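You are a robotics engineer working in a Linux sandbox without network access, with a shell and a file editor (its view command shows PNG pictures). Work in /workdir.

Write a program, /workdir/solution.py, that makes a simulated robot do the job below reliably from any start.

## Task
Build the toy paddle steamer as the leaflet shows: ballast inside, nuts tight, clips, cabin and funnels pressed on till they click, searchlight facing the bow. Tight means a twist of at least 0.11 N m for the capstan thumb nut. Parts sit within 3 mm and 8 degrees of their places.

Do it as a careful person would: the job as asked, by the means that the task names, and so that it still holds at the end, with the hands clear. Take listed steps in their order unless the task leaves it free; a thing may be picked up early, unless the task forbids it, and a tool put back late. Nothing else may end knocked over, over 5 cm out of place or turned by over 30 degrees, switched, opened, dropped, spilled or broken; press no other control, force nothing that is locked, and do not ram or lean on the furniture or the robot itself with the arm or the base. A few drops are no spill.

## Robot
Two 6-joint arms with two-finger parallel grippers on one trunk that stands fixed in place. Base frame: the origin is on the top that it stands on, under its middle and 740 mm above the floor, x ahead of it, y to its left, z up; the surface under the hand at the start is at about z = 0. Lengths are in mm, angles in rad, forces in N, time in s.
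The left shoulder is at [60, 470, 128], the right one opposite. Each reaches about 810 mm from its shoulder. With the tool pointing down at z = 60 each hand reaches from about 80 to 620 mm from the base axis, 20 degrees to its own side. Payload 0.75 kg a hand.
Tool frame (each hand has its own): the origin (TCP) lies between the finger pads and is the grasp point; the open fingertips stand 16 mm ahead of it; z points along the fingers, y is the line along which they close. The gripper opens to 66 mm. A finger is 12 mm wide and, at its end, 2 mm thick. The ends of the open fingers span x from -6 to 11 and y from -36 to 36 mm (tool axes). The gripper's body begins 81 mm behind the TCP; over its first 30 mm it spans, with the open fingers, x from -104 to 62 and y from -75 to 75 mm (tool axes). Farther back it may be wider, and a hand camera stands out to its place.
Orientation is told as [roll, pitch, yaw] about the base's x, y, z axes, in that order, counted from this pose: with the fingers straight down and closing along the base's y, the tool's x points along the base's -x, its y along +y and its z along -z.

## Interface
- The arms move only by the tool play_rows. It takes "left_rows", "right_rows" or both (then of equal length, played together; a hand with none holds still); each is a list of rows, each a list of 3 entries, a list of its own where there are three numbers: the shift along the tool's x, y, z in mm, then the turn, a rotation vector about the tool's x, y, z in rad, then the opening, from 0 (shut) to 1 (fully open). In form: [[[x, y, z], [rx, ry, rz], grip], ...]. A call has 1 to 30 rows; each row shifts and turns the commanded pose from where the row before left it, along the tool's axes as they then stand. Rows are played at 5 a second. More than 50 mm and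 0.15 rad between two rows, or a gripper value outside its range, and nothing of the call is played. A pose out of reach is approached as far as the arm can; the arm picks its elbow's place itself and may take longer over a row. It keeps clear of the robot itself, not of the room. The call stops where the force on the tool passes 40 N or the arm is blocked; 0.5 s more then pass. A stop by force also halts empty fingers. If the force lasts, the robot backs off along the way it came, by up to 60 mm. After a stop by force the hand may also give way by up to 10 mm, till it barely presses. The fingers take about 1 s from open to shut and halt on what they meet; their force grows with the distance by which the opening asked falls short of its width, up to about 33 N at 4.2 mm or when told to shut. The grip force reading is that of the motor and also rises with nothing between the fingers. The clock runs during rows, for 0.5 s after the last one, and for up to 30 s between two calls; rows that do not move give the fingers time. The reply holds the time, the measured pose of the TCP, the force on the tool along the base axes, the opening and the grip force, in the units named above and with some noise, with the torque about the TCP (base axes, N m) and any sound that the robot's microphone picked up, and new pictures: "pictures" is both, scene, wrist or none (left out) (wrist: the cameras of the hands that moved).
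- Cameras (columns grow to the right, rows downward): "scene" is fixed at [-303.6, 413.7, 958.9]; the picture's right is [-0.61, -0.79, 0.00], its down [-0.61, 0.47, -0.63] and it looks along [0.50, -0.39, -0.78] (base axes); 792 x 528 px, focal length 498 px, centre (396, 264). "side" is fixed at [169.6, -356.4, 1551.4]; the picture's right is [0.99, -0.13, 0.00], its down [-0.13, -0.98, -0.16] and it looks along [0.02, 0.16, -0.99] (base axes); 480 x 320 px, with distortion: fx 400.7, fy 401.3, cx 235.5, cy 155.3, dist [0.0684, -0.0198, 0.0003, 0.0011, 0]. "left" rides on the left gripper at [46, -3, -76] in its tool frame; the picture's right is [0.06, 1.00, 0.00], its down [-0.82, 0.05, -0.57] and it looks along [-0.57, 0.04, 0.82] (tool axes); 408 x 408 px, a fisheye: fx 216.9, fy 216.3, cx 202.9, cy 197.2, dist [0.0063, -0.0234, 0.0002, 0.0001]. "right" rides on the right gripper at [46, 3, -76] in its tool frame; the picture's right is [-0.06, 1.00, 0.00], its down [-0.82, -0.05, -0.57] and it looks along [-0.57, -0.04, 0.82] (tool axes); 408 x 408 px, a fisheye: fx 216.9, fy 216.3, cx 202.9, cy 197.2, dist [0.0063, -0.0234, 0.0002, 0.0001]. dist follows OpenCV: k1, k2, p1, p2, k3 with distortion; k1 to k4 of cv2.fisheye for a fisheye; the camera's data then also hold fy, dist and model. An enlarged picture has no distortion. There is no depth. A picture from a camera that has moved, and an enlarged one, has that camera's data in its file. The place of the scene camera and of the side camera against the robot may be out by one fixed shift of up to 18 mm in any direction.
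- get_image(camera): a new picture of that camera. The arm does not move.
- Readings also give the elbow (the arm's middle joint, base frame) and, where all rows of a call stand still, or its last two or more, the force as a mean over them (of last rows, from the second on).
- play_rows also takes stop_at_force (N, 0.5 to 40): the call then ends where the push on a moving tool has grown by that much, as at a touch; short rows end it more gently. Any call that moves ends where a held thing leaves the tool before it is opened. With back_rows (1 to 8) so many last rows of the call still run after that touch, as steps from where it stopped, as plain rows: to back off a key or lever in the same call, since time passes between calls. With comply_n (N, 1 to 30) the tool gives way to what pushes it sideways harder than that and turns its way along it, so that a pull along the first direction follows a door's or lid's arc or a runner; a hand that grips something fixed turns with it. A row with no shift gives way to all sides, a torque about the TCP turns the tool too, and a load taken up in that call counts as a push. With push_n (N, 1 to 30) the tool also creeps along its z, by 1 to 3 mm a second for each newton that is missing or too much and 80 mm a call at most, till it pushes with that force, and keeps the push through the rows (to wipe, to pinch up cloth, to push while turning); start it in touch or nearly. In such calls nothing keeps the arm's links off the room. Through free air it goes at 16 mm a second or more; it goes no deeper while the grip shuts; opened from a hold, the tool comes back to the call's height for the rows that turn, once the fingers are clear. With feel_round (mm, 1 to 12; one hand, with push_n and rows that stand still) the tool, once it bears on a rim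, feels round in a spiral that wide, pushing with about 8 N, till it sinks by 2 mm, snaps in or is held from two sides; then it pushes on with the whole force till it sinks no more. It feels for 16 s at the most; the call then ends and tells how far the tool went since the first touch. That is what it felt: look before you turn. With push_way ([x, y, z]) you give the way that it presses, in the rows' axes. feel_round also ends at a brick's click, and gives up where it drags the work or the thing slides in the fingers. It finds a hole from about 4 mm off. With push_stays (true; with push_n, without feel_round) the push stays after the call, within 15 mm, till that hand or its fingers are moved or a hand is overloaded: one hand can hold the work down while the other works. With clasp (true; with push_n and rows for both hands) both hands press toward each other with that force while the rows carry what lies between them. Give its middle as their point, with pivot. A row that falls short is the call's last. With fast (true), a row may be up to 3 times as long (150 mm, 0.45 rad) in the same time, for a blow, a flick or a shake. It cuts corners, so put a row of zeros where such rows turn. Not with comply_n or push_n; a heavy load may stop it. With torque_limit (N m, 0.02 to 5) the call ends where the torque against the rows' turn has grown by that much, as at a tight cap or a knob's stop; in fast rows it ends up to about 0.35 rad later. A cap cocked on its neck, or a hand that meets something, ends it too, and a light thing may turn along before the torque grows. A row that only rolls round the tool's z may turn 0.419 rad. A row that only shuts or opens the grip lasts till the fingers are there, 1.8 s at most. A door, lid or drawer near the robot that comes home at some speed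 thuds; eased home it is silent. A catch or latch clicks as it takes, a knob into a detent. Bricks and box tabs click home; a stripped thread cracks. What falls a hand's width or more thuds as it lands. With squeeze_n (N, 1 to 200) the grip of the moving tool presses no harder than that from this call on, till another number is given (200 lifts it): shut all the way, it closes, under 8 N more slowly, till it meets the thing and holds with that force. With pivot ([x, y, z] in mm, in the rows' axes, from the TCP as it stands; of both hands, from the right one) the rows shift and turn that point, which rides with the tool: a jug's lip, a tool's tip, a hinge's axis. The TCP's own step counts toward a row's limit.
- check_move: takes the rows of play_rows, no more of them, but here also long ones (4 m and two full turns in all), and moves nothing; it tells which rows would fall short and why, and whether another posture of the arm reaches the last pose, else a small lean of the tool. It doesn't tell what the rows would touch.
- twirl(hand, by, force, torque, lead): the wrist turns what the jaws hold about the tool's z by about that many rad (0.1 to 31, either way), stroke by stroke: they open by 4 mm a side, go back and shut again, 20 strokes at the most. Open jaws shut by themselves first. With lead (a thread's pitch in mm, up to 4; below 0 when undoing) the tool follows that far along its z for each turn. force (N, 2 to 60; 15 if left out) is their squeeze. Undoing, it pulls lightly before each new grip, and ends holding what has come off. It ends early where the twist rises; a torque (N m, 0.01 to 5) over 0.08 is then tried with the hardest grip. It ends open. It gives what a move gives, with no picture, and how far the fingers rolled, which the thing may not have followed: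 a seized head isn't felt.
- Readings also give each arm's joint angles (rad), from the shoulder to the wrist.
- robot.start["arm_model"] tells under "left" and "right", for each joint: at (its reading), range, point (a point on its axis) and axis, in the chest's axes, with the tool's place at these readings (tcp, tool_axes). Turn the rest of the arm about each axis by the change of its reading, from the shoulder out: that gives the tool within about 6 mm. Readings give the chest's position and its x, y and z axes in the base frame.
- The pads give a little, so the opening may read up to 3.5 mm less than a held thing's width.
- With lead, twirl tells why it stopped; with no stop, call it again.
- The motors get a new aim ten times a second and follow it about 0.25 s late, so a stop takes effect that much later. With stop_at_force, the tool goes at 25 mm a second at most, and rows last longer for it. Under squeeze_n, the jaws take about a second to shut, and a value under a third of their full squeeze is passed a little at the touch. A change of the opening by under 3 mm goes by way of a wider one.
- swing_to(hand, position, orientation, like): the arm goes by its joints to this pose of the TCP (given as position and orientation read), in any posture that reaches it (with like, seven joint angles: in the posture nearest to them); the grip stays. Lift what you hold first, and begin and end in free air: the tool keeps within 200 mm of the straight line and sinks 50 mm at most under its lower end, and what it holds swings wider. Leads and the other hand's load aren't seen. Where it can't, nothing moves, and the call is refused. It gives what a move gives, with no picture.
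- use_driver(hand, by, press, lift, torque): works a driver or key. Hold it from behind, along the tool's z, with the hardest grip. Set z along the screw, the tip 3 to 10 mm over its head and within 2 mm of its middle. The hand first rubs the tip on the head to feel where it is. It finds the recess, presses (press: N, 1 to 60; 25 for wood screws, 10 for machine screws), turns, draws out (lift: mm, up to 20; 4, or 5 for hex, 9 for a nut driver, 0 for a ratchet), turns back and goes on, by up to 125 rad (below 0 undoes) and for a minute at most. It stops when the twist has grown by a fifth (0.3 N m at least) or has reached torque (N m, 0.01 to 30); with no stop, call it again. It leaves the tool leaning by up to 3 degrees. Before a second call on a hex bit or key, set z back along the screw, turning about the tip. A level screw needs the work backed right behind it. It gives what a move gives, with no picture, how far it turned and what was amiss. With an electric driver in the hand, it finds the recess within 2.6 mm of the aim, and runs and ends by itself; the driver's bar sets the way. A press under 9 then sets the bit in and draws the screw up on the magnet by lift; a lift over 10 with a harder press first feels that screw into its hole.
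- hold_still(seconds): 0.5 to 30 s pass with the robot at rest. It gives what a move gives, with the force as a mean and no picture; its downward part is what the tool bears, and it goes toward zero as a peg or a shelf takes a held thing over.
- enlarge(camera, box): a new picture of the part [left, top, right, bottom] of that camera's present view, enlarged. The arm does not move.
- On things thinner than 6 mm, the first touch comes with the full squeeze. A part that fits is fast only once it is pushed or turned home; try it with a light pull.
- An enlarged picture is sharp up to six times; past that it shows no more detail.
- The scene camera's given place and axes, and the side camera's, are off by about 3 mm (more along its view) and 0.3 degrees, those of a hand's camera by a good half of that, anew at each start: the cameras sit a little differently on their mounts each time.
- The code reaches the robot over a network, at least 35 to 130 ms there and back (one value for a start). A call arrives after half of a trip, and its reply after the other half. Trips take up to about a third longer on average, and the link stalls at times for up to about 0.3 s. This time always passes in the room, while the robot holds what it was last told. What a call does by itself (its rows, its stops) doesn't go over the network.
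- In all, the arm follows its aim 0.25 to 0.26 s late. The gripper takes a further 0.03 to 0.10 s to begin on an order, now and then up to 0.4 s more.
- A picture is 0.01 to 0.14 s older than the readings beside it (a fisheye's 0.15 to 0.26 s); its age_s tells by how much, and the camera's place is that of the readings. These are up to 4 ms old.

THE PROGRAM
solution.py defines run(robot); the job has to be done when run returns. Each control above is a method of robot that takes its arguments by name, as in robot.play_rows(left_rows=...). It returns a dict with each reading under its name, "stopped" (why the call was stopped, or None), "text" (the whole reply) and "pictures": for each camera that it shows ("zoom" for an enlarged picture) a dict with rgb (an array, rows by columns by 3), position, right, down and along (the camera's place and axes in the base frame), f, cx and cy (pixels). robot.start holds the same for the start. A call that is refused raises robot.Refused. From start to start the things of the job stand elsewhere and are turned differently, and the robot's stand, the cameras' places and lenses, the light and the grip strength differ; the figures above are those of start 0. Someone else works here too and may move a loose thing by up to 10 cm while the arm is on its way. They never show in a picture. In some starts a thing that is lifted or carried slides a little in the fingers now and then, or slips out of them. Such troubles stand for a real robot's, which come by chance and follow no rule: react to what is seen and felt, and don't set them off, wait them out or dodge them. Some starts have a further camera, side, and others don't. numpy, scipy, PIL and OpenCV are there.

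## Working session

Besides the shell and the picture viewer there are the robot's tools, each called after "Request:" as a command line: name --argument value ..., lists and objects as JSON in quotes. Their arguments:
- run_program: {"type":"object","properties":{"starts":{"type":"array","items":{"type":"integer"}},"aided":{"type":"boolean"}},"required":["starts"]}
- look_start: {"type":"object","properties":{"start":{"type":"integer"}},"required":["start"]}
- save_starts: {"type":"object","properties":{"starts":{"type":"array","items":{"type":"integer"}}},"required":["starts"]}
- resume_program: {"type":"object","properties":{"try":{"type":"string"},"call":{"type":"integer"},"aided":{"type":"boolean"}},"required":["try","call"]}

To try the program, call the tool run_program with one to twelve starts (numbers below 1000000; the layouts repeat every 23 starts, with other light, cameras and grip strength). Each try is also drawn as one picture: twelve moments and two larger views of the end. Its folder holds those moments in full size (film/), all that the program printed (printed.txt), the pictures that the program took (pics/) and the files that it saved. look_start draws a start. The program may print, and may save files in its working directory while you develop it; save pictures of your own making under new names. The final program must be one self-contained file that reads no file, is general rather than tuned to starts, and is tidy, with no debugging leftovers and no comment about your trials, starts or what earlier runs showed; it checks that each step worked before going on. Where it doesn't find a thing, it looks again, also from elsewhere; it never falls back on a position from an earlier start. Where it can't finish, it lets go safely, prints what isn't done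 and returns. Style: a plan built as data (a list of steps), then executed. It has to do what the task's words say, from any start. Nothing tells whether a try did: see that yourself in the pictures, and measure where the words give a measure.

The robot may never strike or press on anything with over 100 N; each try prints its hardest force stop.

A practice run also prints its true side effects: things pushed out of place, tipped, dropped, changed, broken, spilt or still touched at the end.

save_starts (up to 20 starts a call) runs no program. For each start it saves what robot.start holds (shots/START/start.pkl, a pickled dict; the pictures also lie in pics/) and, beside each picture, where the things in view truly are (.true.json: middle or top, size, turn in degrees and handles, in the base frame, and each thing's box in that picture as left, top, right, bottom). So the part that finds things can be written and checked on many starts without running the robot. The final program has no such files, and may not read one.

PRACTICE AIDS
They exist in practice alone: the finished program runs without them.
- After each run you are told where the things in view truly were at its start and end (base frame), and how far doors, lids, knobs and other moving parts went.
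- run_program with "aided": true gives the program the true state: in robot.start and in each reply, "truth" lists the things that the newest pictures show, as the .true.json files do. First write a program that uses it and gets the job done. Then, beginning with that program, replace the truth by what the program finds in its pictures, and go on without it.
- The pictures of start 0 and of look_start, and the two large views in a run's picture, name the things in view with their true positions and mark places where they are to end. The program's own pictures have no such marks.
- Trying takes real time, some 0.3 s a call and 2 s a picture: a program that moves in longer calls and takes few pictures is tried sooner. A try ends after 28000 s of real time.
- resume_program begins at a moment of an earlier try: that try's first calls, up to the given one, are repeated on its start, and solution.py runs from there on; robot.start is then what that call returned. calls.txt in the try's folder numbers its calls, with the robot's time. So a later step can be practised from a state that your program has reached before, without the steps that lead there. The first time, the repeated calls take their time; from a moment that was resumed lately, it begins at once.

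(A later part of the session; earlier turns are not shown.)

```bash
cd /workdir && sed -n 1600,1930p solution.py
```

```text
def levelled(T, z=None):
    return at(T[0, 3], T[1, 3], T[2, 3] if z is None else z, yaw_of(T))


def nearest_variant(name, T, like):
    """Pose T, turned to the one of its look-alike yaws that is nearest to another pose's."""
    order, turn = KINDS[name].order, yaw_of(inv(T) @ like)
    return T @ at(yaw=turn - wrap(turn, 2 * PI / order) if order else turn)


class Workplace:
    """The robot at its bench: moves the arms about and keeps track of the things."""

    def __init__(self, robot):
        self.robot, self.bench = Listening(robot), Bench()
        self.arms = [Arm(self.robot, side) for side in ("left", "right")]
        self.scene_shift, self.hull = np.zeros(3), Thing("hull", at())
        self.hull.place = at()
        self.held, self.holder, self.in_hand, self.held_width = None, None, None, 0.0

    # -- moving

    def parking(self, arm, reach=240):
        return arm.chain.solve(pose(arm.chain.shoulder * [1, 1, 0] + [reach, -10 * np.sign(arm.chain.shoulder[1]), 280], DOWNWARD))

    def park(self, arm, reach=240):
        if np.abs(arm.q - self.parking(arm, reach)).max() > 0.15:
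            self.drive(arm, self.parking(arm, reach))

    def make_way(self, middle, radius):
        """Park both arms where they hide least of a round patch from the fixed camera."""
        fixed, patch = View(self.robot.start["pictures"]["scene"]), TABLE[norm(TABLE - middle * [1, 1, 0]) < radius][::9] + 30 * UP
        for arm in self.arms:
            self.park(arm, max((240, 330, 420), key=lambda reach: in_sight(
                fixed, patch, arm.links(self.parking(arm, reach))).mean() - reach / 3000))

    def load(self):
        """Balls in the tool's frame that cover the held part."""
        return np.c_[apply(self.in_hand, self.held.mesh.spots[:80]), np.full(80, 2.0)]

    def drive(self, arm, q, leeway=20):
        if arm.chain.room(q) < -0.05:
            raise Trouble("a pose is out of reach")
        stopped = arm.follow(self.bench.route(arm, q, self.load() if self.holder is arm else None, leeway), rest=2)
        self.check_hold()
        if stopped:
            raise Trouble(f"the {arm.side} arm was stopped: {stopped}")

    def travel(self, arm, q, leeway=20):
        for other in self.arms:
            if other is not arm:
                self.park(other)
        self.drive(arm, q, leeway)
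        if norm(gap(arm.tool, arm.chain.forward(q))[:3]) > 10:
            self.drive(arm, q)

    def check_hold(self):
        if self.held and self.holder.width < self.held_width - 6.5:
            raise Lost(f"the {self.held.name} slipped out of the fingers")

    # -- seeing

    def scene_view(self, middle, radius):
        """The table as the fixed camera sees it, pieced together from enlargements."""
        self.make_way(middle, radius)
        whole = View(self.robot.picture("scene"))
        pixels = whole.project(TABLE[12:-12:4, 8:-8:4].reshape(-1, 3) + 20 * UP)
        rgb, (width, height) = cv2.resize(whole.rgb, None, fx=4, fy=4, interpolation=cv2.INTER_CUBIC), whole.size
        for i, j in np.unique(pixels[whole.shows(pixels)] // (whole.size // 4), axis=0).astype(int):
            box = np.array([i, j, i + 1, j + 1]) * np.tile(whole.size // 4, 2)
            zoom = self.robot.picture("scene", box.tolist())
            rgb[j * height:(j + 1) * height, i * width:(i + 1) * width] = zoom["rgb"]
        view = View({**zoom, "rgb": rgb, "cx": zoom["cx"] + i * width, "cy": zoom["cy"] + j * height})
        view.T[:3, 3] += self.scene_shift
        view.fingers = [(POLE, at())] + [link for arm in self.arms for link in arm.links(arm.q)]
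        view.balance()
        return view

    def spot_hull(self):
        """A picture of the fixed camera that shows the bare hull, and the hull's pose in it."""
        for y, radius in (0, 240), (130, 120), (-130, 120):
            scene = self.scene_view(np.array([320, y, 0]), radius)
            for hull in hunt(scene, "hull", [], scene.fingers, (np.array([300, 0]), 280)):
                if hull.score > 0.25:
                    return scene, Fit([scene.crop(hull.middle, 210).shrunk(1.5)], alone(hull.mesh), hull.T, firmness(20, 12, 0.3, 3),
                                      screens=scene.fingers, reach=(8, 5, 3, 2, 1.5)).T
        raise Trouble("the hull is not in sight")

    def survey(self):
        """Find the hull and calibrate the arms on it, anew if it was moved meanwhile; then find the parts."""
        scene, seen = self.spot_hull()
        self.bench.things = [self.hull] + hunt(scene, "leaflet", [], scene.fingers, (np.array([600, 0]), 220))[:1]
        for _ in range(3):
            self.hull.T, before = levelled(seen, 0), seen
            calibrated = self.calibrate()
            scene, seen = self.spot_hull()
            if calibrated and norm(gap(before, seen)[:2]) < 4 and abs(gap(before, seen)[5]) < DEG:
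                break
        else:
            raise Trouble("the hands' cameras do not make out the hull")
        self.scene_shift = self.hull.T[:3, 3] - seen[:3, 3]
        scene.T[:3, 3] += self.scene_shift
        self.bench.things = [self.hull]
        for name, middle in (("leaflet", (600, 0)), ("hull tray", (330, 330)), ("fittings tray", (330, -370))):
            self.bench.things += hunt(scene, name, self.bench.things, scene.fingers, region=(np.array(middle), 200))[:1]
        for thing in self.bench.things:
            thing.T, thing.score = levelled(thing.T, 0), 1.0
        for tray in self.bench.named("fittings tray"):
            self.bench.walls = tray.T[:2, 3] + ALCOVE
        self.bench.search(scene, scene.fingers)
        self.bench.mark_bare(scene, scene.fingers)
        self.sweep(self.bench.unexplained(12, 4) & (TABLE[..., 0] >= 0))
        self.bench.mark_clutter()

    def calibrate(self):
        """Look at the hull from varied postures of each arm. Returns whether enough of the pictures were of use."""
        calibration = Calibration(self.arms, self.hull)
        for arm in self.arms:
            arm.offsets = np.zeros(6)
        for arm in self.arms:
            towards = unit((arm.chain.shoulder - self.hull.T[:3, 3]) * [1, 1, 0])
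            options, leans = (np.concatenate(v) for v in zip(*[
                self.bench.viewpoints(arm, self.hull.T[:3, 3] + 40 * UP + shift * towards, 230) for shift in (10, 60)]))
            chosen = [options[np.argmin(norm(options - arm.q) + 5 * leans)]]
            while len(chosen) < 8:
                apart = norm((options[:, None] - np.array(chosen)) * [1, 1, 1, 1, 1, 0.45]).min(axis=1)
                chosen.append(options[np.argmax(apart)])
            woods = []
            for q in chosen[:1] + sorted(chosen[1:5], key=lambda q: q[5]) + chosen[5:]:
                self.travel(arm, q)
                view = arm.look()
                if calibration.add(arm, view):
                    woods.append(view.balance())
                if len(woods) == 5:
                    break
            if len(woods) < 3:
                return False
            arm.wood = np.median(woods, axis=0)
        return True

    def inspect(self, point, radius=115):
        """Look down on a place with a hand's camera and search it for parts."""
        options = []
        for arm in self.arms:
            for distance in (290, 240):
                for q, lean in zip(*self.bench.viewpoints(arm, point, distance)):
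                    options.append((3 * lean + 0.15 * norm(q - arm.q) + (distance < 290) + 0.001 * norm(point - arm.chain.shoulder),
                                    arm.side, tuple(q), arm))
        for *_, q, arm in sorted(options)[:12:3]:
            try:
                self.travel(arm, np.array(q), leeway=8)
            except NoWay:
                continue
            view = arm.look(point[None], radius)
            self.bench.search(view, view.fingers, (point, 1.4 * radius))
            self.bench.mark_bare(view, view.fingers)
            return

    def sweep(self, cells, until_found=None):
        """Inspect those of these cells that were not seen bare and the parts in doubt, or all until a part is found."""
        reach = np.min([norm(TABLE[..., :2] - arm.chain.shoulder[:2]) for arm in self.arms], axis=0)
        cells = cells & (reach < 700) & self.bench.on_table(TABLE, 40, 10)
        for leaflet in self.bench.named("leaflet"):
            local = apply(inv(leaflet.T), TABLE)
            cells &= (local[..., 0] < -5) | (np.abs(local[..., 1]) > 220)
        done = np.zeros_like(cells)
        for _ in range(40):
            todo = cells if until_found else cells & ~self.bench.bare
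            todo = cv2.morphologyEx(todo.astype(np.uint8), cv2.MORPH_OPEN, np.ones((4, 4))) > 0
            for thing in self.bench.loose():
                todo |= (norm(TABLE[..., :2] - thing.middle[:2]) < 40) & (thing.score < SURE) & (thing.name in self.bench.wanted())
            todo = (todo & ~done).astype(np.float32)
            if not todo.any() or (until_found and not self.bench.lacks(until_found)):
                break
            worth = cv2.GaussianBlur(todo, (0, 0), 12) ** 0.3 - np.min(
                [norm(TABLE - arm.tool[:3, 3]) + 400 * (np.abs(arm.q - self.parking(arm)).max() < 0.15) for arm in self.arms], axis=0) / 2000
            point = TABLE.reshape(-1, 3)[np.argmax(np.where(cv2.GaussianBlur(todo, (0, 0), 8) > 0.002, worth, -9))]
            point = TABLE[(todo > 0) & (norm(TABLE - point) < max(110, norm(TABLE[todo > 0] - point).min() + 20))].mean(axis=0)
            self.inspect(point)
            done |= norm(TABLE - point) < 112

    def refine(self, view, name, T, screens):
        """A loose part's pose from a close picture: it stands level on its floor unless the picture shows otherwise."""
        mesh, reach = MESHES[name], (4, 2.5, 1.5, 0.8, 0.5)
        floor = floor_level(T[:3, 3], self.bench.things)
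        perched = KINDS[name].perch and T[2, 3] > floor + KINDS[name].perch / 2
        fit = Fit([view], alone(mesh), T, firmness(10, 0.8, 0.4, 10), levelled(T, floor + perched * KINDS[name].perch), screens, reach)
        if fit.support < 0.9 or T[2, 3] > ABOARD:
            free = Fit([view], alone(mesh), T, firmness(10, 3, 8, 10), screens=screens, reach=reach)
            if free.support > fit.support + 0.08 and (T[2, 3] > ABOARD or -4 < apply(free.T, mesh.points)[:, 2].min() - floor < 10):
                fit = free
        paint, _ = paint_match(view, mesh, fit.T, screens)
        return Thing(name, fit.T, min(fit.support, fit.all_round, 1.0) * (0.4 + 0.6 * paint))

    def locate(self, arm, thing, margin=25):
        """Measure a loose part's pose with a hand's camera."""
        view = arm.look(apply(thing.T, thing.mesh.points), margin)
        others = [other for other in self.bench.things if other is not thing and other.score >= SURE]
        screens = view.fingers + self.bench.screens([thing])
        guesses = [thing] + hunt(view, thing.name, others, view.fingers, (thing.middle, margin + 10))[:2]
        best = max((self.refine(view, thing.name, guess.T, screens) for guess in guesses), key=lambda found: found.score)
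        if best.score < 0.5:
            raise Missing(thing)
        thing.T, thing.score = nearest_variant(thing.name, best.T, thing.T), max(best.score, thing.score, SURE)

    def find_again(self, name, near=None):
        """Search for a kind of part: near a point, with the fixed camera, among its look-alikes, then all over the table."""
        bench = self.bench
        if near is not None:
            self.inspect(near * [1, 1, 0], 135)
        if name in bench.wanted():
            known = bench.loose()
            scene = self.scene_view(np.array([320, 0, 0]), 600) if near is None else self.scene_view(near, 130)
            bench.search(scene, scene.fingers, names=[name])
            for thing in set(bench.loose()) - set(known):
                thing.score = min(thing.score, DOUBTFUL)
        alike = [thing for thing in bench.loose() if KINDS[thing.name].paint == KINDS[name].paint]
        for thing in sorted(alike, key=lambda thing: (thing.name != name, thing.score)):
            if bench.lacks(name):
                thing.score = min(thing.score, DOUBTFUL)
                self.inspect(thing.middle * [1, 1, 0])
        if bench.lacks(name):
            self.sweep(np.ones_like(bench.bare), name)

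    def held_body(self):
        return [(self.held.mesh, self.holder.tool @ self.in_hand)] if self.held else []

    def see_held(self, view, screens=()):
        """Measure how the part sits in the fingers; it may have slid or tipped between the pads."""
        arm, mesh, screens = self.holder, self.held.mesh, view.fingers + list(screens)
        T = arm.tool @ self.in_hand
        if self.held.name == "pennant":
            T = flag_turned(view, T, screens, 70)
        pads = arm.tool @ at(3, 0, FINGER_LENGTH - KINDS[self.held.name].deep)

        def fitted(start, spreads, reach=(1.5, 1, 0.6, 0.4)):
            return Fit([view], alone(mesh), start, firmness_in(pads, start[:3, 3], spreads), screens=screens, reach=reach)

        def rating(fit):
            slid = inv(pads) @ fit.T @ inv(T) @ pads
            paint, _ = paint_match(view, mesh, fit.T, screens)
            return (fit.support * min(fit.seen / max(still.seen, 1), 1) * (1 + paint) / 2
                    - 0.008 * norm(slid[:3, 3]) - 0.003 * norm(rotvec(slid)) / DEG)

        firmly = 0.7, 0.4, 0.5, 0.7, 1.0, 1.5
        fit = still = fitted(T, firmly)
        if still.support < 0.95 and self.held.name in ROLLS:
            starts = [pose(y * pads[:3, 1]) @ T @ at(yaw=yaw * DEG) for y in (-1.3, 0, 1.3) for yaw in ROLLS[self.held.name]]
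            fit = still = max((fitted(start, firmly) for start in starts), key=rating)
        if still.support < 0.93:
            starts = [pads @ pose((x, 0, z), rot([0, pitch * DEG, 0])) @ inv(pads) @ T
                      for x in (-4, 0, 4) for z in (-5, 0, 5) for pitch in (-9, 0, 9)]
            rough = max((fitted(start, (3, 0.5, 3, 1.5, 6, 3), (3, 2, 1, 0.6)) for start in starts), key=rating)
            slid = fitted(rough.T, (1.5, 0.4, 1.5, 1, 3, 1.5))
            fit = slid if rating(slid) > rating(still) + 0.03 else still
        if fit.support > 0.4:
            self.in_hand = inv(arm.tool) @ fit.T

    def move_boat(self, T):
        for thing in self.bench.things:
            if thing.place is not None:
                thing.T = T @ thing.place

    def match_boat(self, view, T, reach=(5, 3, 2, 1.2, 0.8)):
        """Fit the boat, as far as it is built, to a picture: how well it is borne out, and its pose."""
        aboard = [thing for thing in self.bench.things if thing.place is not None]
        base = [(thing.mesh, thing.place) for thing in aboard if thing.name in LANDMARKS]
        screens = [(thing.mesh, T @ thing.place) for thing in aboard if thing.name not in LANDMARKS]
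        screens += view.fingers + self.held_body() + self.bench.screens(aboard)
        fit = Fit([view], base, T, firmness(8, 2, 0.35, 2), levelled(T, 0), screens, reach, 600)
        return fit.support * min(fit.seen / 60, 1.0), fit.T

    def see_boat(self, arm, strays=((6, 3 * DEG), (14, 7 * DEG))):
        """Follow the boat, which slides easily, with a hand's camera. Returns whether it was made out."""
        view = arm.look()
        best, T = self.match_boat(view, self.hull.T)
        for shift, turn in strays:
            if best < 0.7:
                tried = [self.match_boat(view, self.hull.T @ at(x, y, 0, yaw)) for x, y in circle(shift, 6) for yaw in (-turn, 0, turn)]
                best, T = max([(best, T)] + [(support - 0.08, T) for support, T in tried], key=lambda item: item[0])
        if best > 0.5:
            self.move_boat(T)
        return best > 0.5

    def boat_in(self, scene):
        """How well the fixed camera's picture bears out the boat near where it was, and its pose."""
        boat = joined([(thing.mesh, thing.place) for thing in self.bench.things if thing.place is not None])
        bare = ~boat.hides(apply(inv(self.hull.T), scene.T[:3, 3]), boat.spots)
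        boat.spots, boat.spot_normals, boat.spot_paint = boat.spots[bare], boat.spot_normals[bare], boat.spot_paint[bare]
        guesses = [T for rank in slide(scene, boat, [self.hull.T @ at(yaw=yaw * DEG) for yaw in range(-90, 91, 4)], 150, 3, 3)
                   for _, T in rank]
        return max((self.match_boat(scene.crop(apply(T, boat.middle), 210).shrunk(1.5), T, (8, 5, 3, 2, 1.5))
                    for T in [self.hull.T] + guesses), key=lambda item: item[0])

    def find_boat(self):
        """Search for the boat with the fixed camera."""
        scene = self.scene_view(self.hull.middle, 180)
        best, T = self.boat_in(scene)
        if best < 0.45:
            raise Trouble("the boat is not in sight")
        self.move_boat(levelled(T, 0))

    def peek_at_boat(self, arm, over):
        """Measure the boat's pose from both sides of a tool pose from which the held part hides it."""
        sightings = []
        for side in (1, -1):
            for aside, rise in ((100, 5), (100, 30), (80, 45)):
                T = lifted(over, rise) @ at(y=side * aside)
                q = arm.chain.solve(T)
                if arm.chain.room(q) > 0.05 and self.bench.margins(T, np.r_[hand_balls(FULL_OPENING), self.load()]).min() > 15:
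                    self.travel(arm, q)
                    if self.see_boat(arm, strays=()):
                        sightings.append(self.hull.T)
                    break
        if sightings:
            self.move_boat(nudged(sightings[0], gap(sightings[0], sightings[-1]) / 2))
        return bool(sightings)


class Builder(Workplace):
    """Takes parts, carries them over and fits them."""

    def __init__(self, robot):
        super().__init__(robot)
        self.fitted = {"hull": self.hull}
        self.workers, self.aimed_at, self.snaps_before, self.unheard = {}, None, 0, 0

    def seat_of(self, step):
        return self.fitted[step.on].T @ step.seat
```

```bash
cd /workdir && sed -n 1930,2250p solution.py
```

```text
    # -- choosing grips

    @staticmethod
    def pick_rise(name):
        return max(MESHES[name].points[:, 2].max() - KINDS[name].height + 40, 90 if name == "deck" else 55)

    def pairings(self, name, take, give):
        """The cheapest way to combine costs by lean and yaw of taking a part and of giving it: cost, and which lean and yaw."""
        kind = KINDS[name]
        period = 2 * PI / kind.order if kind.order and name != "crown" else 1e-4
        alike = np.abs(wrap(kind.yaws[:, None] - kind.yaws, period)) < 0.01
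        total = take + np.where(alike, give[:, None], np.inf).min(axis=2)
        lean, yaw = np.unravel_index(np.argmin(total), total.shape)
        return total[lean, yaw], lean, yaw

    def plan(self, step, things):
        """Which of these parts to take, with which arm and grip, and where to set it down if it has to change hands."""
        bench, name, rise = self.bench, step.name, self.pick_rise(step.name)
        give = {arm: bench.grasp_costs(arm, name, lifted(self.seat_of(step), 2), step.depth + 30, things) for arm in self.arms}
        for costs in give.values():
            costs[:, KINDS[name].spare] = np.inf
            if step.finish == "screw":
                costs[1:] = np.inf
            if name == "deck":   # only this way round does the camera see through the bow hole
                costs[:, 0] += 60
                costs += 15 * np.abs(LEANS[:, None])
            if step.on == "mast":   # leaning this way, the held part hides the mast
                costs += 25 * np.maximum(LEANS[:, None], 0)
            if name == "pennant":
                costs[:, 0] += 3
        take = {(thing, arm): bench.grasp_costs(arm, name, thing.T, rise, [thing]) for thing in things for arm in self.arms}
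        ways = [(*self.pairings(name, costs, give[arm]), thing, arm, None) for (thing, arm), costs in take.items()]
        best = min(ways, key=lambda way: way[0])
        detour = 8.0 + 6 * (name in ("mast", "funnel", "deck"))
        last = min(self.arms, key=lambda arm: give[arm].min())
        (thing, first), costs = min(take.items(), key=lambda item: item[1].min())
        if best[0] > costs.min() + give[last].min() + detour:
            for poses in bench.relay_spots(thing, (first, last)):
                for T in poses:
                    there = {arm: bench.grasp_costs(arm, name, T, rise, [thing]) for arm in {first, last}}
                    cost, lean, turn = self.pairings(name, costs, there[first])
                    ways.append((cost + self.pairings(name, there[last], give[last])[0] + detour, lean, turn, thing, first, T))
                best = min(ways, key=lambda way: way[0])
                if best[0] < costs.min() + give[last].min() + detour + 3:
                    break
        cost, lean, yaw, thing, arm, relay = best
        if cost > 150:
            raise Trouble(f"no grip on the {name} has room")
        return thing, arm, grasp_pose(name, KINDS[name].yaws[yaw], LEANS[lean]), KINDS[name].widths[yaw], relay

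    def best_seat(self, seat, rise):
        """Of the look-alike poses on a seat, the turn at which the held part is best let down."""
        turns = variants(self.held.name)
        tools = lifted(seat, 2) @ turns @ inv(self.in_hand)
        costs = self.bench.costs(self.holder, tools, roomy_opening(self.held.name), rise)
        self.aimed_at = tools[np.argmin(costs)]
        if costs.min() > 150:
            raise Trouble(f"the {self.held.name} cannot be brought there as it is held")
        return turns[np.argmin(costs)]

    # -- taking and setting down

    def take(self, step):
        """Pick up a part for this step. Returns where it has to be set down, if it has to."""
        if not self.bench.likeliest(step.name):
            self.find_again(step.name)
        things = self.bench.likeliest(step.name)
        if not things:
            raise Trouble(f"no {step.name} has been found")
        for _ in range(4):
            thing, arm, grasp, width, relay = self.plan(step, things)
            planned, self.aimed_at, arm.opening = thing.T, thing.T @ grasp, 1.0
            self.travel(arm, arm.chain.solve(lifted(planned @ grasp, self.pick_rise(step.name))))
            self.locate(arm, thing)
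            change = gap(planned, thing.T)
            if norm(change[:3]) < 8 and norm(change[3:]) < 5 * DEG:
                break
            things = [thing]
        arm.opening = roomy_opening(step.name) / FULL_OPENING
        arm.settle(lifted(thing.T @ grasp, self.pick_rise(step.name) - 25), within=2.5, speed=120, tries=2)
        arm.settle(lifted(thing.T @ grasp, 6), within=2.0, speed=50, tries=2)
        close = arm.look(apply(thing.T, thing.mesh.points))
        found = self.refine(close, step.name, thing.T, close.fingers + self.bench.screens([thing]))
        if found.score < 0.4:
            arm.rise(self.pick_rise(step.name))
            raise Missing(thing)
        thing.T = found.T
        arm.settle(thing.T @ grasp, within=1.0, tries=8)
        if norm(gap(arm.tool, thing.T @ grasp)[:3]) > 4.5:
            raise Balked(f"the hand does not get to the {step.name}")
        arm.grip(0)
        in_hand = inv(arm.tool) @ thing.T
        if abs(arm.width - width + 1) > 4.5:
            self.let_go(arm, self.pick_rise(step.name))
            raise Missing(thing)
        in_hand[1, 3] -= apply(in_hand, [0, 0, KINDS[step.name].height])[1]
        self.held, self.holder, self.in_hand, self.held_width = thing, arm, in_hand, width
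        self.bench.things.remove(thing)
        arm.rise(max(40, step.depth + 15 if thing.T[2, 3] > ABOARD else 0))
        self.check_hold()
        return relay

    def let_go(self, arm, rise, opening=FULL_OPENING):
        arm.ease()
        arm.grip(opening)
        self.held = self.holder = None
        arm.rise(rise)

    def set_down(self, spot):
        arm, thing = self.holder, self.held
        spot = spot @ self.best_seat(spot, 40)
        self.travel(arm, arm.chain.solve(lifted(spot, 40) @ inv(self.in_hand)))
        self.see_held(arm.look(apply(arm.tool @ self.in_hand, thing.mesh.points)))
        arm.settle(lifted(spot, 7) @ inv(self.in_hand), within=2.0)
        self.check_hold()
        foot = (arm.tool @ self.in_hand)[:3, 3]
        arm.dip(foot, foot[2] - spot[2, 3] + 5)
        thing.T = levelled(arm.tool @ self.in_hand, spot[2, 3])
        self.bench.things.append(thing)
        self.let_go(arm, self.pick_rise(thing.name), min(roomy_opening(thing.name) + 6, FULL_OPENING))

    def put_aside(self):
        """Set the held part down on the nearest free place."""
        arm, tools = self.holder, variants(self.held.name) @ inv(self.in_hand)
        self.held.T = arm.tool @ self.in_hand
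        spots = [T for poses in self.bench.relay_spots(self.held, [arm]) for T in poses]
        if not spots:
            raise Trouble(f"there is no free place for the {self.held.name}")
        costs = [self.bench.costs(arm, lifted(T, 2) @ tools, roomy_opening(self.held.name), 40).min() for T in spots]
        self.set_down(spots[np.argmin(costs)])

    # -- fitting

    def approach(self, step):
        """Carry the held part over its seat, wherever the boat now stands. Returns its pose where they will meet."""
        arm, rise = self.holder, step.depth + 30
        for _ in range(4):
            seat = self.seat_of(step)
            turn = self.best_seat(seat, rise)
            hidden = step.name == "deck"
            if hidden and not self.peek_at_boat(arm, lifted(seat @ turn, rise) @ inv(self.in_hand)):
                self.find_boat()
            self.travel(arm, arm.chain.solve(lifted(self.seat_of(step) @ turn, rise) @ inv(self.in_hand)))
            if not hidden and not self.see_boat(arm):
                self.find_boat()
            elif norm(gap(seat, self.seat_of(step))[:3]) < 10:
                return self.seat_of(step) @ turn @ at(z=step.depth), turn
        raise Trouble("the boat cannot be made out from above")

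    def hover(self, mouth):
        """Bring the held part 5 mm over the mouth; from higher up in two stages, as the first may overshoot."""
        arm, tool = self.holder, lifted(levelled(mouth), 5) @ inv(self.in_hand)
        if arm.tool[2, 3] > tool[2, 3] + 15:
            arm.line(lifted(tool, 11), speed=60, rest=3)
        arm.settle(tool, within=1.8)
        self.check_hold()

    def see_mouth(self, step, mouth, turn, spread):
        """Measure the held part and the one it goes on in one picture. Returns the better pose where they will meet."""
        arm, mesh = self.holder, self.held.mesh
        view = arm.look(np.r_[apply(arm.tool @ self.in_hand, mesh.points), apply(lifted(mouth, -step.depth), mesh.points)], 8)
        self.see_held(view)
        parents = [self.fitted[step.on]] + [self.fitted.get("deck")] * (step.finish == "screw")
        parents += [thing for thing in self.fitted.values() if thing.name == "clip" and step.name == "deck"]
        back = inv(parents[0].place @ step.seat @ turn @ at(z=step.depth))
        tilt = 2.5 if step.on == "mast" else 0.3
        fit = Fit([view], [(parent.mesh, back @ parent.place) for parent in parents], mouth, firmness(spread, 0.5, tilt, 0.7),
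                  screens=view.fingers + self.held_body() + self.bench.screens(parents), reach=(2.5 * spread, 1.5, 1, 0.6, 0.4))
        return fit.T if fit.support > 0.4 else mouth

    def see_stud(self, mouth):
        """Turn the deck's pose over the hull till its bow hole is over the stud seen through it; None if none shows."""
        arm, belief = self.holder, firmness(2, 0.3, 0.1, 0.1)
        sight = apply(mouth, [BOW_HOLE, 0, 0]) - arm.camera()[:3, 3]
        starts = [at(*xy) for xy in np.r_[[[0, 0]], circle(1, 6), circle(2, 12), circle(3, 18)]]

        def rating(fit):
            return (fit.support - 0.45) * fit.seen ** 0.5

        for x, y in (0, 0), (5, 0), (-5, 0), (0, 5), (0, -5):
            self.hover(at(*sight[:2] * 7 / sight[2]) @ mouth @ at(x, y))
            guess = arm.tool @ self.in_hand @ at(BOW_HOLE)
            view = arm.look(guess[None, :3, 3]).crop(guess[:3, 3], 8)
            hole = max((Fit([view], alone(ROUND_HOLE), guess @ start, belief, reach=(1, 0.6, 0.3)) for start in starts[:19]), key=rating)
            stud = max((Fit([view], alone(STUD_TIP), levelled(hole.T, mouth[2, 3]) @ start, belief, screens=[(PEEPHOLE, hole.T)],
                            reach=(0.8, 0.5, 0.3)) for start in starts), key=rating)
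            along, across, _ = apply(inv(mouth @ at(BOW_HOLE)), (guess + stud.T - hole.T)[:3, 3])
            if hole.support < 0.7:
                return mouth
            if rating(stud) > 2.8:
                return mouth @ at(CLIP_LINE + along, 0, 0, across / (BOW_HOLE - CLIP_LINE)) @ at(-CLIP_LINE)
        return None

    def line_up(self, step, x, y):
        """Bring the held part just over its seat, so far off. Returns where they meet and the look-alike turn chosen."""
        arm = self.holder
        for _ in range(3):
            mouth, turn = self.approach(step)
            self.hover(self.see_mouth(step, mouth, turn, 1.5))
            mouth = levelled(self.see_mouth(step, mouth, turn, 0.8))
            if step.name != "deck":
                self.trim(at(*levelled(arm.tool @ pose(axes=DOWNWARD))[:2, :2] @ [x, y]) @ mouth)
                return mouth, turn
            mouth = self.see_stud(mouth)
            if mouth is not None:
                self.hover(mouth)
                self.trim(mouth @ at(BOW_HOLE + y, 0, 0, x / 85) @ at(-BOW_HOLE))
                return mouth, turn
            self.find_boat()
        raise Trouble("the stud does not show through the deck's hole")

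    def trim(self, mouth):
        """Correct the wrist until the part, let down by the shoulder, would meet the mouth squarely."""
        arm = self.holder
        if self.sunk(mouth) < -8:
            arm.dip((arm.tool @ self.in_hand)[:3, 3], -self.sunk(mouth) - 5)
        arm.relax()
        for _ in range(10):
            part = arm.tool @ self.in_hand
            miss = gap(part, mouth)
            miss[:3] += arm.way_down(part[:3, 3])[0] * miss[2]
            if max(norm(miss[:2]), abs(miss[5]) * self.held.mesh.radius) < 0.4 + 0.04 * _:
                break
            arm.nudge(part[:3, 3], 0.6 * miss[[0, 1, 5]])

    def sunk(self, mouth):
        """How far the held part has gone in; the deck, at the higher of its holes."""
        self.check_hold()
        points = [[BOW_HOLE, 0, 0], [-107, 0, 0]] if self.held.name == "deck" else [[0, 0, 0]]
        return mouth[2, 3] - apply(self.holder.tool @ self.in_hand, points)[:, 2].max()

    def clicked(self):
        return self.robot.snaps > self.snaps_before

    def pushed_back(self):
        """Look how far the held part has been pushed up or aside between the pads, in mm."""
        arm, before = self.holder, self.in_hand
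        if self.held.name == "deck":
            self.see_held(arm.look())
            return 0.0
        self.see_held(arm.look(apply(arm.tool @ before, self.held.mesh.points), 10), self.bench.screens())
        slid = gap(arm.tool @ before, arm.tool @ self.in_hand)[:3]
        if slid[2] < -1.5:   # nothing pulls it down: the picture misleads
            self.in_hand = before
            return 0.0
        return norm(slid)

    def enter(self, step, mouth):
        """Start the held part on its peg or in its hole. Returns whether it went in."""
        arm, bite, hover = self.holder, np.clip(step.depth - 1, 7, 10), max(-self.sunk(mouth), 0)
        point, play = mouth[:3, 3], min(2.5 / self.held.mesh.radius, 0.15)
        pivot = apply(mouth, [BOW_HOLE * (step.name == "deck"), 0, 0])
        for action in (lambda: arm.dip(point + hover * UP, hover + bite, hover + 2), lambda: arm.wiggle(pivot, play),
                       lambda: arm.press(point, 2.0) or arm.wiggle(pivot, play)):
            action()
            if self.clicked() or step.name == "ballast":
                return True
            slid = self.pushed_back()
            if (arm.tool @ self.in_hand)[2, 2] < np.cos(12 * DEG):
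                break
            if self.sunk(mouth) > min(step.depth / 2, 4):
                return True
            if slid > 3:
                break
        return False

    def ease_in(self, step, mouth):
        """Let a started snap fit down by the shoulder; a clip, which can stray along the axle, is kept over its fork."""
        arm = self.holder
        for _ in range(4):
            part, left = arm.tool @ self.in_hand, step.depth - self.sunk(mouth)
            astray = gap(part, mouth)[:3] @ mouth[:3, 1]
            if self.clicked() or left < 0 or arm.force[2] > BEARING:
                break
            if step.name == "clip" and abs(astray) > 0.7:
                arm.nudge(part[:3, 3], 0.7 * astray * np.r_[mouth[:2, 1], 0], free=False)
            arm.dip(part[:3, 3], np.clip(left + 0.5, 1.5, 3), straight_after=0)

    def push_home(self, step, mouth):
        """Bring the started part down to its seat. Returns whether it got there."""
        arm, left = self.holder, step.depth - self.sunk(mouth)
        if left < 3 and step.finish == "lay":
            return True
        if step.finish == "click":
            self.ease_in(step, mouth)
        elif left > 4 and step.finish == "lay":
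            arm.line(pose((arm.tool @ self.in_hand)[:3, 3] - left * UP, mouth[:3, :3]) @ inv(self.in_hand), speed=40, free=False)
        for newtons in (8, 12) if step.finish == "click" else (2, 4):
            point = apply(arm.tool @ self.in_hand, [0, 0, KINDS[step.name].height])
            arm.press(point, 3 if self.clicked() else newtons)
            left = step.depth - self.sunk(mouth)
            if left < -5 and not self.clicked():
                return False
            if self.clicked() or step.finish == "screw" or (step.finish == "lay" and left < 3):
                return True
            arm.wiggle(point, min(1.0 / self.held.mesh.radius, 0.08))
        return self.clicked() or (step.name != "clip" and self.sunk(mouth) > min(step.depth / 2, step.depth - 3))

    def fit(self, step):
        """Fit the held part, trying round about if it lands on a rim, and let go of it."""
        arm, thing = self.holder, self.held
        self.snaps_before = self.robot.snaps if step.finish == "click" else np.inf
        for k, (x, y) in enumerate(SEARCH):
            if k == 3:
                self.find_boat()
            mouth, turn = self.line_up(step, x, y)
            if self.enter(step, mouth) and self.push_home(step, mouth):
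                break
            arm.ease()
            arm.rise(self.sunk(mouth) + 20)
        else:
            raise Trouble(f"the {step.name} does not go on")
        place = self.fitted[step.on].place @ step.seat
        thing.place = nearest_variant(step.name, place @ turn, place)
        thing.T = self.hull.T @ thing.place
        self.bench.things.append(thing)
        self.fitted[step.label] = thing
        self.workers[step.label] = arm, inv(self.hull.T) @ lifted(arm.tool, self.pick_rise(step.name) - 15)
        if step.finish == "screw":
            self.held = self.holder = None
```

```bash
cd /workdir && sed -n 2250,2521p solution.py
```

```text
            self.held = self.holder = None
        else:
            self.let_go(arm, self.pick_rise(step.name) - 15, roomy_opening(step.name))

    # -- pressing home again

    def sprung(self):
        """How many of the parts that have clicked have been heard to come loose again."""
        due = sum(step.finish == "click" and step.label in self.fitted for step in PLAN)
        return due - self.robot.snaps + self.robot.pops - self.unheard

    def press_again(self, thing, newtons):
        """Press on a fitted part with the fingertips; on the cabin, by its roof once that is on."""
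        spot, opening = at(z=thing.mesh.points[:, 2].max()), 0
        if thing.name == "cabin":
            spot, opening = (at(-28, 0, 67), 32) if "roof" in self.fitted else (at(-28, 0, 42), 0)
        under = [other for other in self.fitted.values() if norm(other.T[:2, 3] - (thing.T @ spot)[:2, 3]) < 5] + [thing]
        tools = np.array([spot @ at(yaw=yaw * DEG) @ pose(axes=rot([0, lean, 0]) @ DOWNWARD) @ at(-4, 0, -FINGER_LENGTH)
                          for lean in LEANS[:5] for yaw in SQUARELY])
        costs = np.array([self.bench.costs(arm, thing.T @ tools, opening, 40, under) + np.arange(20) // 4 for arm in self.arms])
        if costs.min() > 150:
            return
        side, best = np.unravel_index(np.argmin(costs), costs.shape)
        arm = self.arms[side]
        for _ in range(2):
            self.travel(arm, arm.chain.solve(lifted(thing.T @ tools[best], 45)))
            arm.grip(FULL_OPENING)
            if self.see_boat(arm):
                break
            self.find_boat()
        arm.grip(opening)
        for height, within in (40, 2.0), (20, 1.5), (4, 1.0):
            arm.settle(lifted(thing.T @ tools[best], height), within)
        point, self.snaps_before = (thing.T @ spot)[:3, 3], self.robot.snaps
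        arm.dip(point, 6)
        for share in (0.6, 1.0):
            if not self.clicked():
                arm.press(point, share * newtons)
        arm.ease()
        arm.rise(45)
        arm.grip(FULL_OPENING)

    def make_fast(self):
        """Press the snap fits home in turn, the cabin first and last, until what has come loose has clicked again.

        A click can go unheard, so after the hardest round it is enough that the last sound was one.
        """
        snapped = [self.fitted[step.label] for step in PLAN[::-1] if step.finish == "click" and step.label in self.fitted]
        cabin = [thing for thing in snapped if thing.name == "cabin"]
        for newtons in (9, 14, 10):
            for thing in cabin + [other for other in snapped if other not in cabin] + cabin:
                if self.sprung() > 0:
                    self.press_again(thing, newtons)
            if newtons > 9 and not self.robot.popped_last:
                break
        self.unheard += self.sprung()

    # -- screwing

    def see_nut(self, arm, nut, height):
        """Where the foot of a started nut is, so high above its seat; None if it does not show there."""
        guess = lifted(nut.T, height)
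        view = arm.look(apply(guess, nut.mesh.points), 10)
        fit = max((Fit([view], alone(nut.mesh), guess @ at(x, y), firmness(3, 0.4, 0.3, 10), screens=view.fingers, reach=(2, 1.2, 0.8, 0.5))
                   for x, y in np.r_[[[0, 0]], circle(2, 6)]), key=lambda fit: fit.support)
        return fit.T[:3, 3] if fit.support > 0.6 else None

    def regrip(self, arm, nut, height, squeeze):
        """Open, turn the wrist back, and grip the nut squarely where it now stands, so high above its seat."""
        arm.ease()
        arm.grip(roomy_opening("nut"))
        self.move_boat(pose(np.r_[arm.tool[:2, 3] - nut.T[:2, 3], 0]) @ self.hull.T)
        arm.roll(-STROKE - arm.aim[5])
        grasp = at(yaw=yaw_of(arm.tool @ pose(axes=DOWNWARD))) @ grasp_pose("nut", 0, 0)
        for _ in range(3):
            self.see_boat(arm)
            foot = self.see_nut(arm, nut, height)
            arm.settle(pose(nut.T[:3, 3] + height * UP if foot is None else foot) @ grasp, within=1.0, tries=6)
            arm.grip(0, squeeze_n=squeeze)
            if abs(arm.width - KINDS["nut"].width + 1) < 4.5:
                return
            self.let_go(arm, 40, roomy_opening("nut"))
            self.find_boat()
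            self.travel(arm, arm.chain.solve(pose(nut.T[:3, 3] + 30 * UP) @ grasp))
        raise Missing(nut)

    def screw_down(self, arm, nut):
        """Run a nut most of the way down in light strokes; then feel for its seat and tighten it, pressing the boat down."""
        idle, twists, squeeze = [], [], SQUEEZE
        for stroke in range(LIGHT_STROKES + 7):
            height = max(THREAD_LENGTH - stroke * STROKE / PI * PITCH, 0.3)
            self.regrip(arm, nut, height, 6 if stroke < LIGHT_STROKES else squeeze)
            if stroke < LIGHT_STROKES:
                gripped = arm.width
                arm.dip(arm.tool[:3, 3], 1.0, rest=1)
                arm.roll(STROKE - arm.aim[5])
                idle.append(arm.twist)
                if arm.width < gripped - 1:   # it has strayed to the pads' edge, where turning back would strike it
                    self.let_go(arm, 25, roomy_opening("nut"))
                continue
            arm.press(arm.tool[:3, 3], 10)
            while arm.aim[5] < STROKE:
                arm.roll(0.1 if twists and twists[-1] > 0.07 else 0.2, rest=1)
                twists.append(arm.twist - np.median(idle))
                if sum(twist > TIGHT for twist in twists[-5:]) >= 3:
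                    nut.tight = True
                    return
                if len(twists) > 8 and np.median(twists[-8:]) > 0.08:
                    twists, squeeze = [], squeeze + 5
                    break
        raise Trouble("the nut does not get tight")

    def tighten(self, arm, nut):
        try:
            self.screw_down(arm, nut)
        finally:
            arm.ease()
            arm.grip(roomy_opening("nut"), squeeze_n=200)
            arm.rise(self.pick_rise("nut") - 15)

    # -- checking and carrying on

    def sight_seat(self, arm, thing):
        """Whether a fitted part shows at its place; how well it shows, and in which pose."""
        if not self.see_boat(arm):
            q = arm.q
            self.find_boat()
            self.travel(arm, arm.chain.solve(lifted(arm.chain.forward(q), 20), q))
            self.see_boat(arm)
        view = arm.look(apply(thing.T, thing.mesh.points), 12)
        screens = view.fingers + self.bench.screens([thing])
        guess = flag_turned(view, thing.T, screens, 90) if thing.name == "pennant" else thing.T
        fit = max((Fit([view], alone(thing.mesh), guess @ at(yaw=yaw * DEG), firmness(2, 3, 3, 5), screens=screens,
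                       reach=(4, 2.5, 1.5, 1, 0.6)) for yaw in ROLLS.get(thing.name, [0])), key=lambda fit: fit.support)
        shift, turn = apply(fit.T, thing.mesh.middle) - thing.middle, gap(thing.T, fit.T)[3:]
        sight = unit(thing.middle - view.T[:3, 3])
        paint, _ = paint_match(view, thing.mesh, fit.T, screens)
        shown = fit.support > 0.55 and paint > 0.3
        square = thing.name == "nut" or (norm(turn) < 8 * DEG and (thing.name not in ROLLS or abs(turn[2]) < 4.5 * DEG))
        seated = shown and square and norm(np.cross(shift, sight)) < 2.5 and abs(shift @ sight) < 8
        return seated, fit.support * paint - 0.01 * norm(shift), inv(self.hull.T) @ fit.T

    def check_seat(self, step):
        """See that the part sits, from other sides too if in doubt. If it does not, it counts as loose again."""
        thing, (arm, over) = self.fitted[step.label], self.workers[step.label]
        arm.grip(FULL_OPENING)
        if norm(gap(arm.tool, self.hull.T @ over)[:2]) > 50:
            self.travel(arm, arm.chain.solve(self.hull.T @ over))
        sightings = [self.sight_seat(arm, thing)]
        for _ in range(2):
            options, leans = self.bench.viewpoints(arm, thing.middle, 170, (0, 20, -20))
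            if not sightings[-1][0] and len(options):
                self.travel(arm, options[np.argmin(np.abs(np.abs(options[:, 5] - arm.q[5]) - 2) - leans)])
                sightings.append(self.sight_seat(arm, thing))
        seated, _, place = max(sightings, key=lambda sighting: sighting[:2])
        if not seated and step.finish != "screw" and not self.clicked():
            del self.fitted[step.label]
            thing.T, thing.place = self.hull.T @ place, None
            raise Trouble(f"the {step.label} does not sit")

    def recover(self, step, trouble):
        """After a mishap, get back to empty hands and a known place of the part."""
        if self.aimed_at is not None:
            self.bench.shunned += [self.aimed_at] * (4 if isinstance(trouble, Balked) else 1)
        if isinstance(trouble, Missing):
            self.bench.things.remove(trouble.thing)
            self.fitted.pop(step.label, None)
            self.find_again(step.name, trouble.thing.middle)
        elif self.held:
            arm = self.holder
            arm.ease()
            where = apply(arm.tool @ self.in_hand, self.held.mesh.middle)
            arm.rise(30)
            try:
                self.check_hold()
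                self.put_aside()
            except Lost:
                self.let_go(arm, 20)
                self.find_again(step.name, where)
        else:
            self.draw_back()

    def draw_back(self):
        for arm in self.arms:
            if arm.tool[2, 3] < 200:
                arm.ease()
                arm.rise(30)

    def attempt(self, step):
        """Carry a step on from where it stands. Returns whether it is done, rather than the part passed on."""
        if step.label not in self.fitted:
            relay = self.take(step)
            if relay is not None:
                self.set_down(relay)
                return False
            self.fit(step)
        thing = self.fitted[step.label]
        if step.finish == "screw" and not thing.tight:
            self.tighten(self.workers[step.label][0], thing)
        self.check_seat(step)
        self.make_fast()
        return True

    def do(self, step):
        """Carry out a step of the plan, going on anew after a mishap."""
        trouble, self.bench.shunned, self.aimed_at = None, [], None
        for _ in range(10):
            try:
                if trouble:
                    self.recover(step, trouble)
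                trouble = None
                if self.attempt(step):
                    return
            except Trouble as mishap:
                trouble = mishap
        raise Trouble(f"the {step.label} cannot be brought to its place ({trouble})")

    def stand_clear(self):
        """Put down whatever is still held, and take the hands away."""
        for action in [self.draw_back] + [self.put_aside] * bool(self.held) + [lambda arm=arm: self.park(arm) for arm in self.arms]:
            try:
                action()
            except Trouble as trouble:
                print(f"While standing clear: {trouble}.")


# ---------------------------------------------------------------- the leaflet

SEARCH = [(0, 0), (0.9, 0), (-0.9, 0), (0, 0.8), (0, -0.8), (1.7, 0), (-1.7, 0)]   # mm along the tool's x and y
PITCH, THREAD_LENGTH = 1.0, 6.7   # mm that a nut sinks in a turn, and in all
STROKE, LIGHT_STROKES = 2.7, 6    # the wrist turns a nut from minus to plus this many rad, so many times
SQUEEZE, TIGHT = 22, 0.16         # N on a nut, and the twist to be felt in N m, well over the 0.11 asked for

# Each part goes on an earlier one: its seat in that one's frame, how deep they engage, and how it is made fast.
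Step = collections.namedtuple("Step", "label name on seat depth finish")
PLAN = [
    Step("paddle wheel", "paddle wheel", "hull", at(-135.5, 0, 7), 11, "lay"),
    Step("ballast", "ballast", "hull", at(15, 0, 8), 4, "lay"),
    Step("port clip", "clip", "hull", at(-135.5, 47, 31.3), 11.3, "click"),
    Step("starboard clip", "clip", "hull", at(-135.5, -47, 31.3), 11.3, "click"),
    Step("deck", "deck", "hull", at(39, 0, 40), 17.4, "lay"),
    Step("port life ring", "life ring", "deck", at(-109, 35, 4), 11.8, "lay"),
    Step("starboard life ring", "life ring", "deck", at(-109, -35, 4), 11.8, "lay"),
    Step("stern nut", "nut", "hull", at(-68.2, 0, 44), 13.6, "screw"),
    Step("bow nut", "nut", "hull", at(98.3, 0, 44), 13.6, "screw"),
    Step("cabin", "cabin", "deck", at(-28.8, 0, 4), 11, "click"),
    Step("port funnel", "funnel", "cabin", at(36, 17, 34), 12, "click"),
    Step("starboard funnel", "funnel", "cabin", at(36, -17, 34), 12, "click"),
    Step("wheelhouse", "wheelhouse", "cabin", at(-28, 0, 34), 8, "lay"),
    Step("port crown", "crown", "port funnel", at(z=66), 9, "lay"),
    Step("starboard crown", "crown", "starboard funnel", at(z=66), 9, "lay"),
    Step("roof", "roof", "wheelhouse", at(z=22), 6, "lay"),
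    Step("mast", "mast", "deck", at(107, 0, 4), 17, "lay"),
    Step("searchlight", "searchlight", "roof", at(z=11), 10, "lay"),
    Step("basket", "basket", "mast", at(z=50), 54, "lay"),
    Step("pennant", "pennant", "mast", at(z=82), 22, "lay"),
]
LAST_LOOK = [step for step in PLAN if step.name == "searchlight"]   # it turns freely, so it is checked once more


def run(robot):
    job, undone = Builder(robot), PLAN + LAST_LOOK
    try:
        job.survey()
        while undone:
            job.do(undone[0])
            undone.pop(0)
    except Trouble as trouble:
        print(f"Stopped: {trouble}. Not done: {', '.join(dict.fromkeys(step.label for step in undone))}.")
    job.stand_clear()
    if job.unheard > 0:
        print("A snap fit was pressed home without a click being heard.")
```

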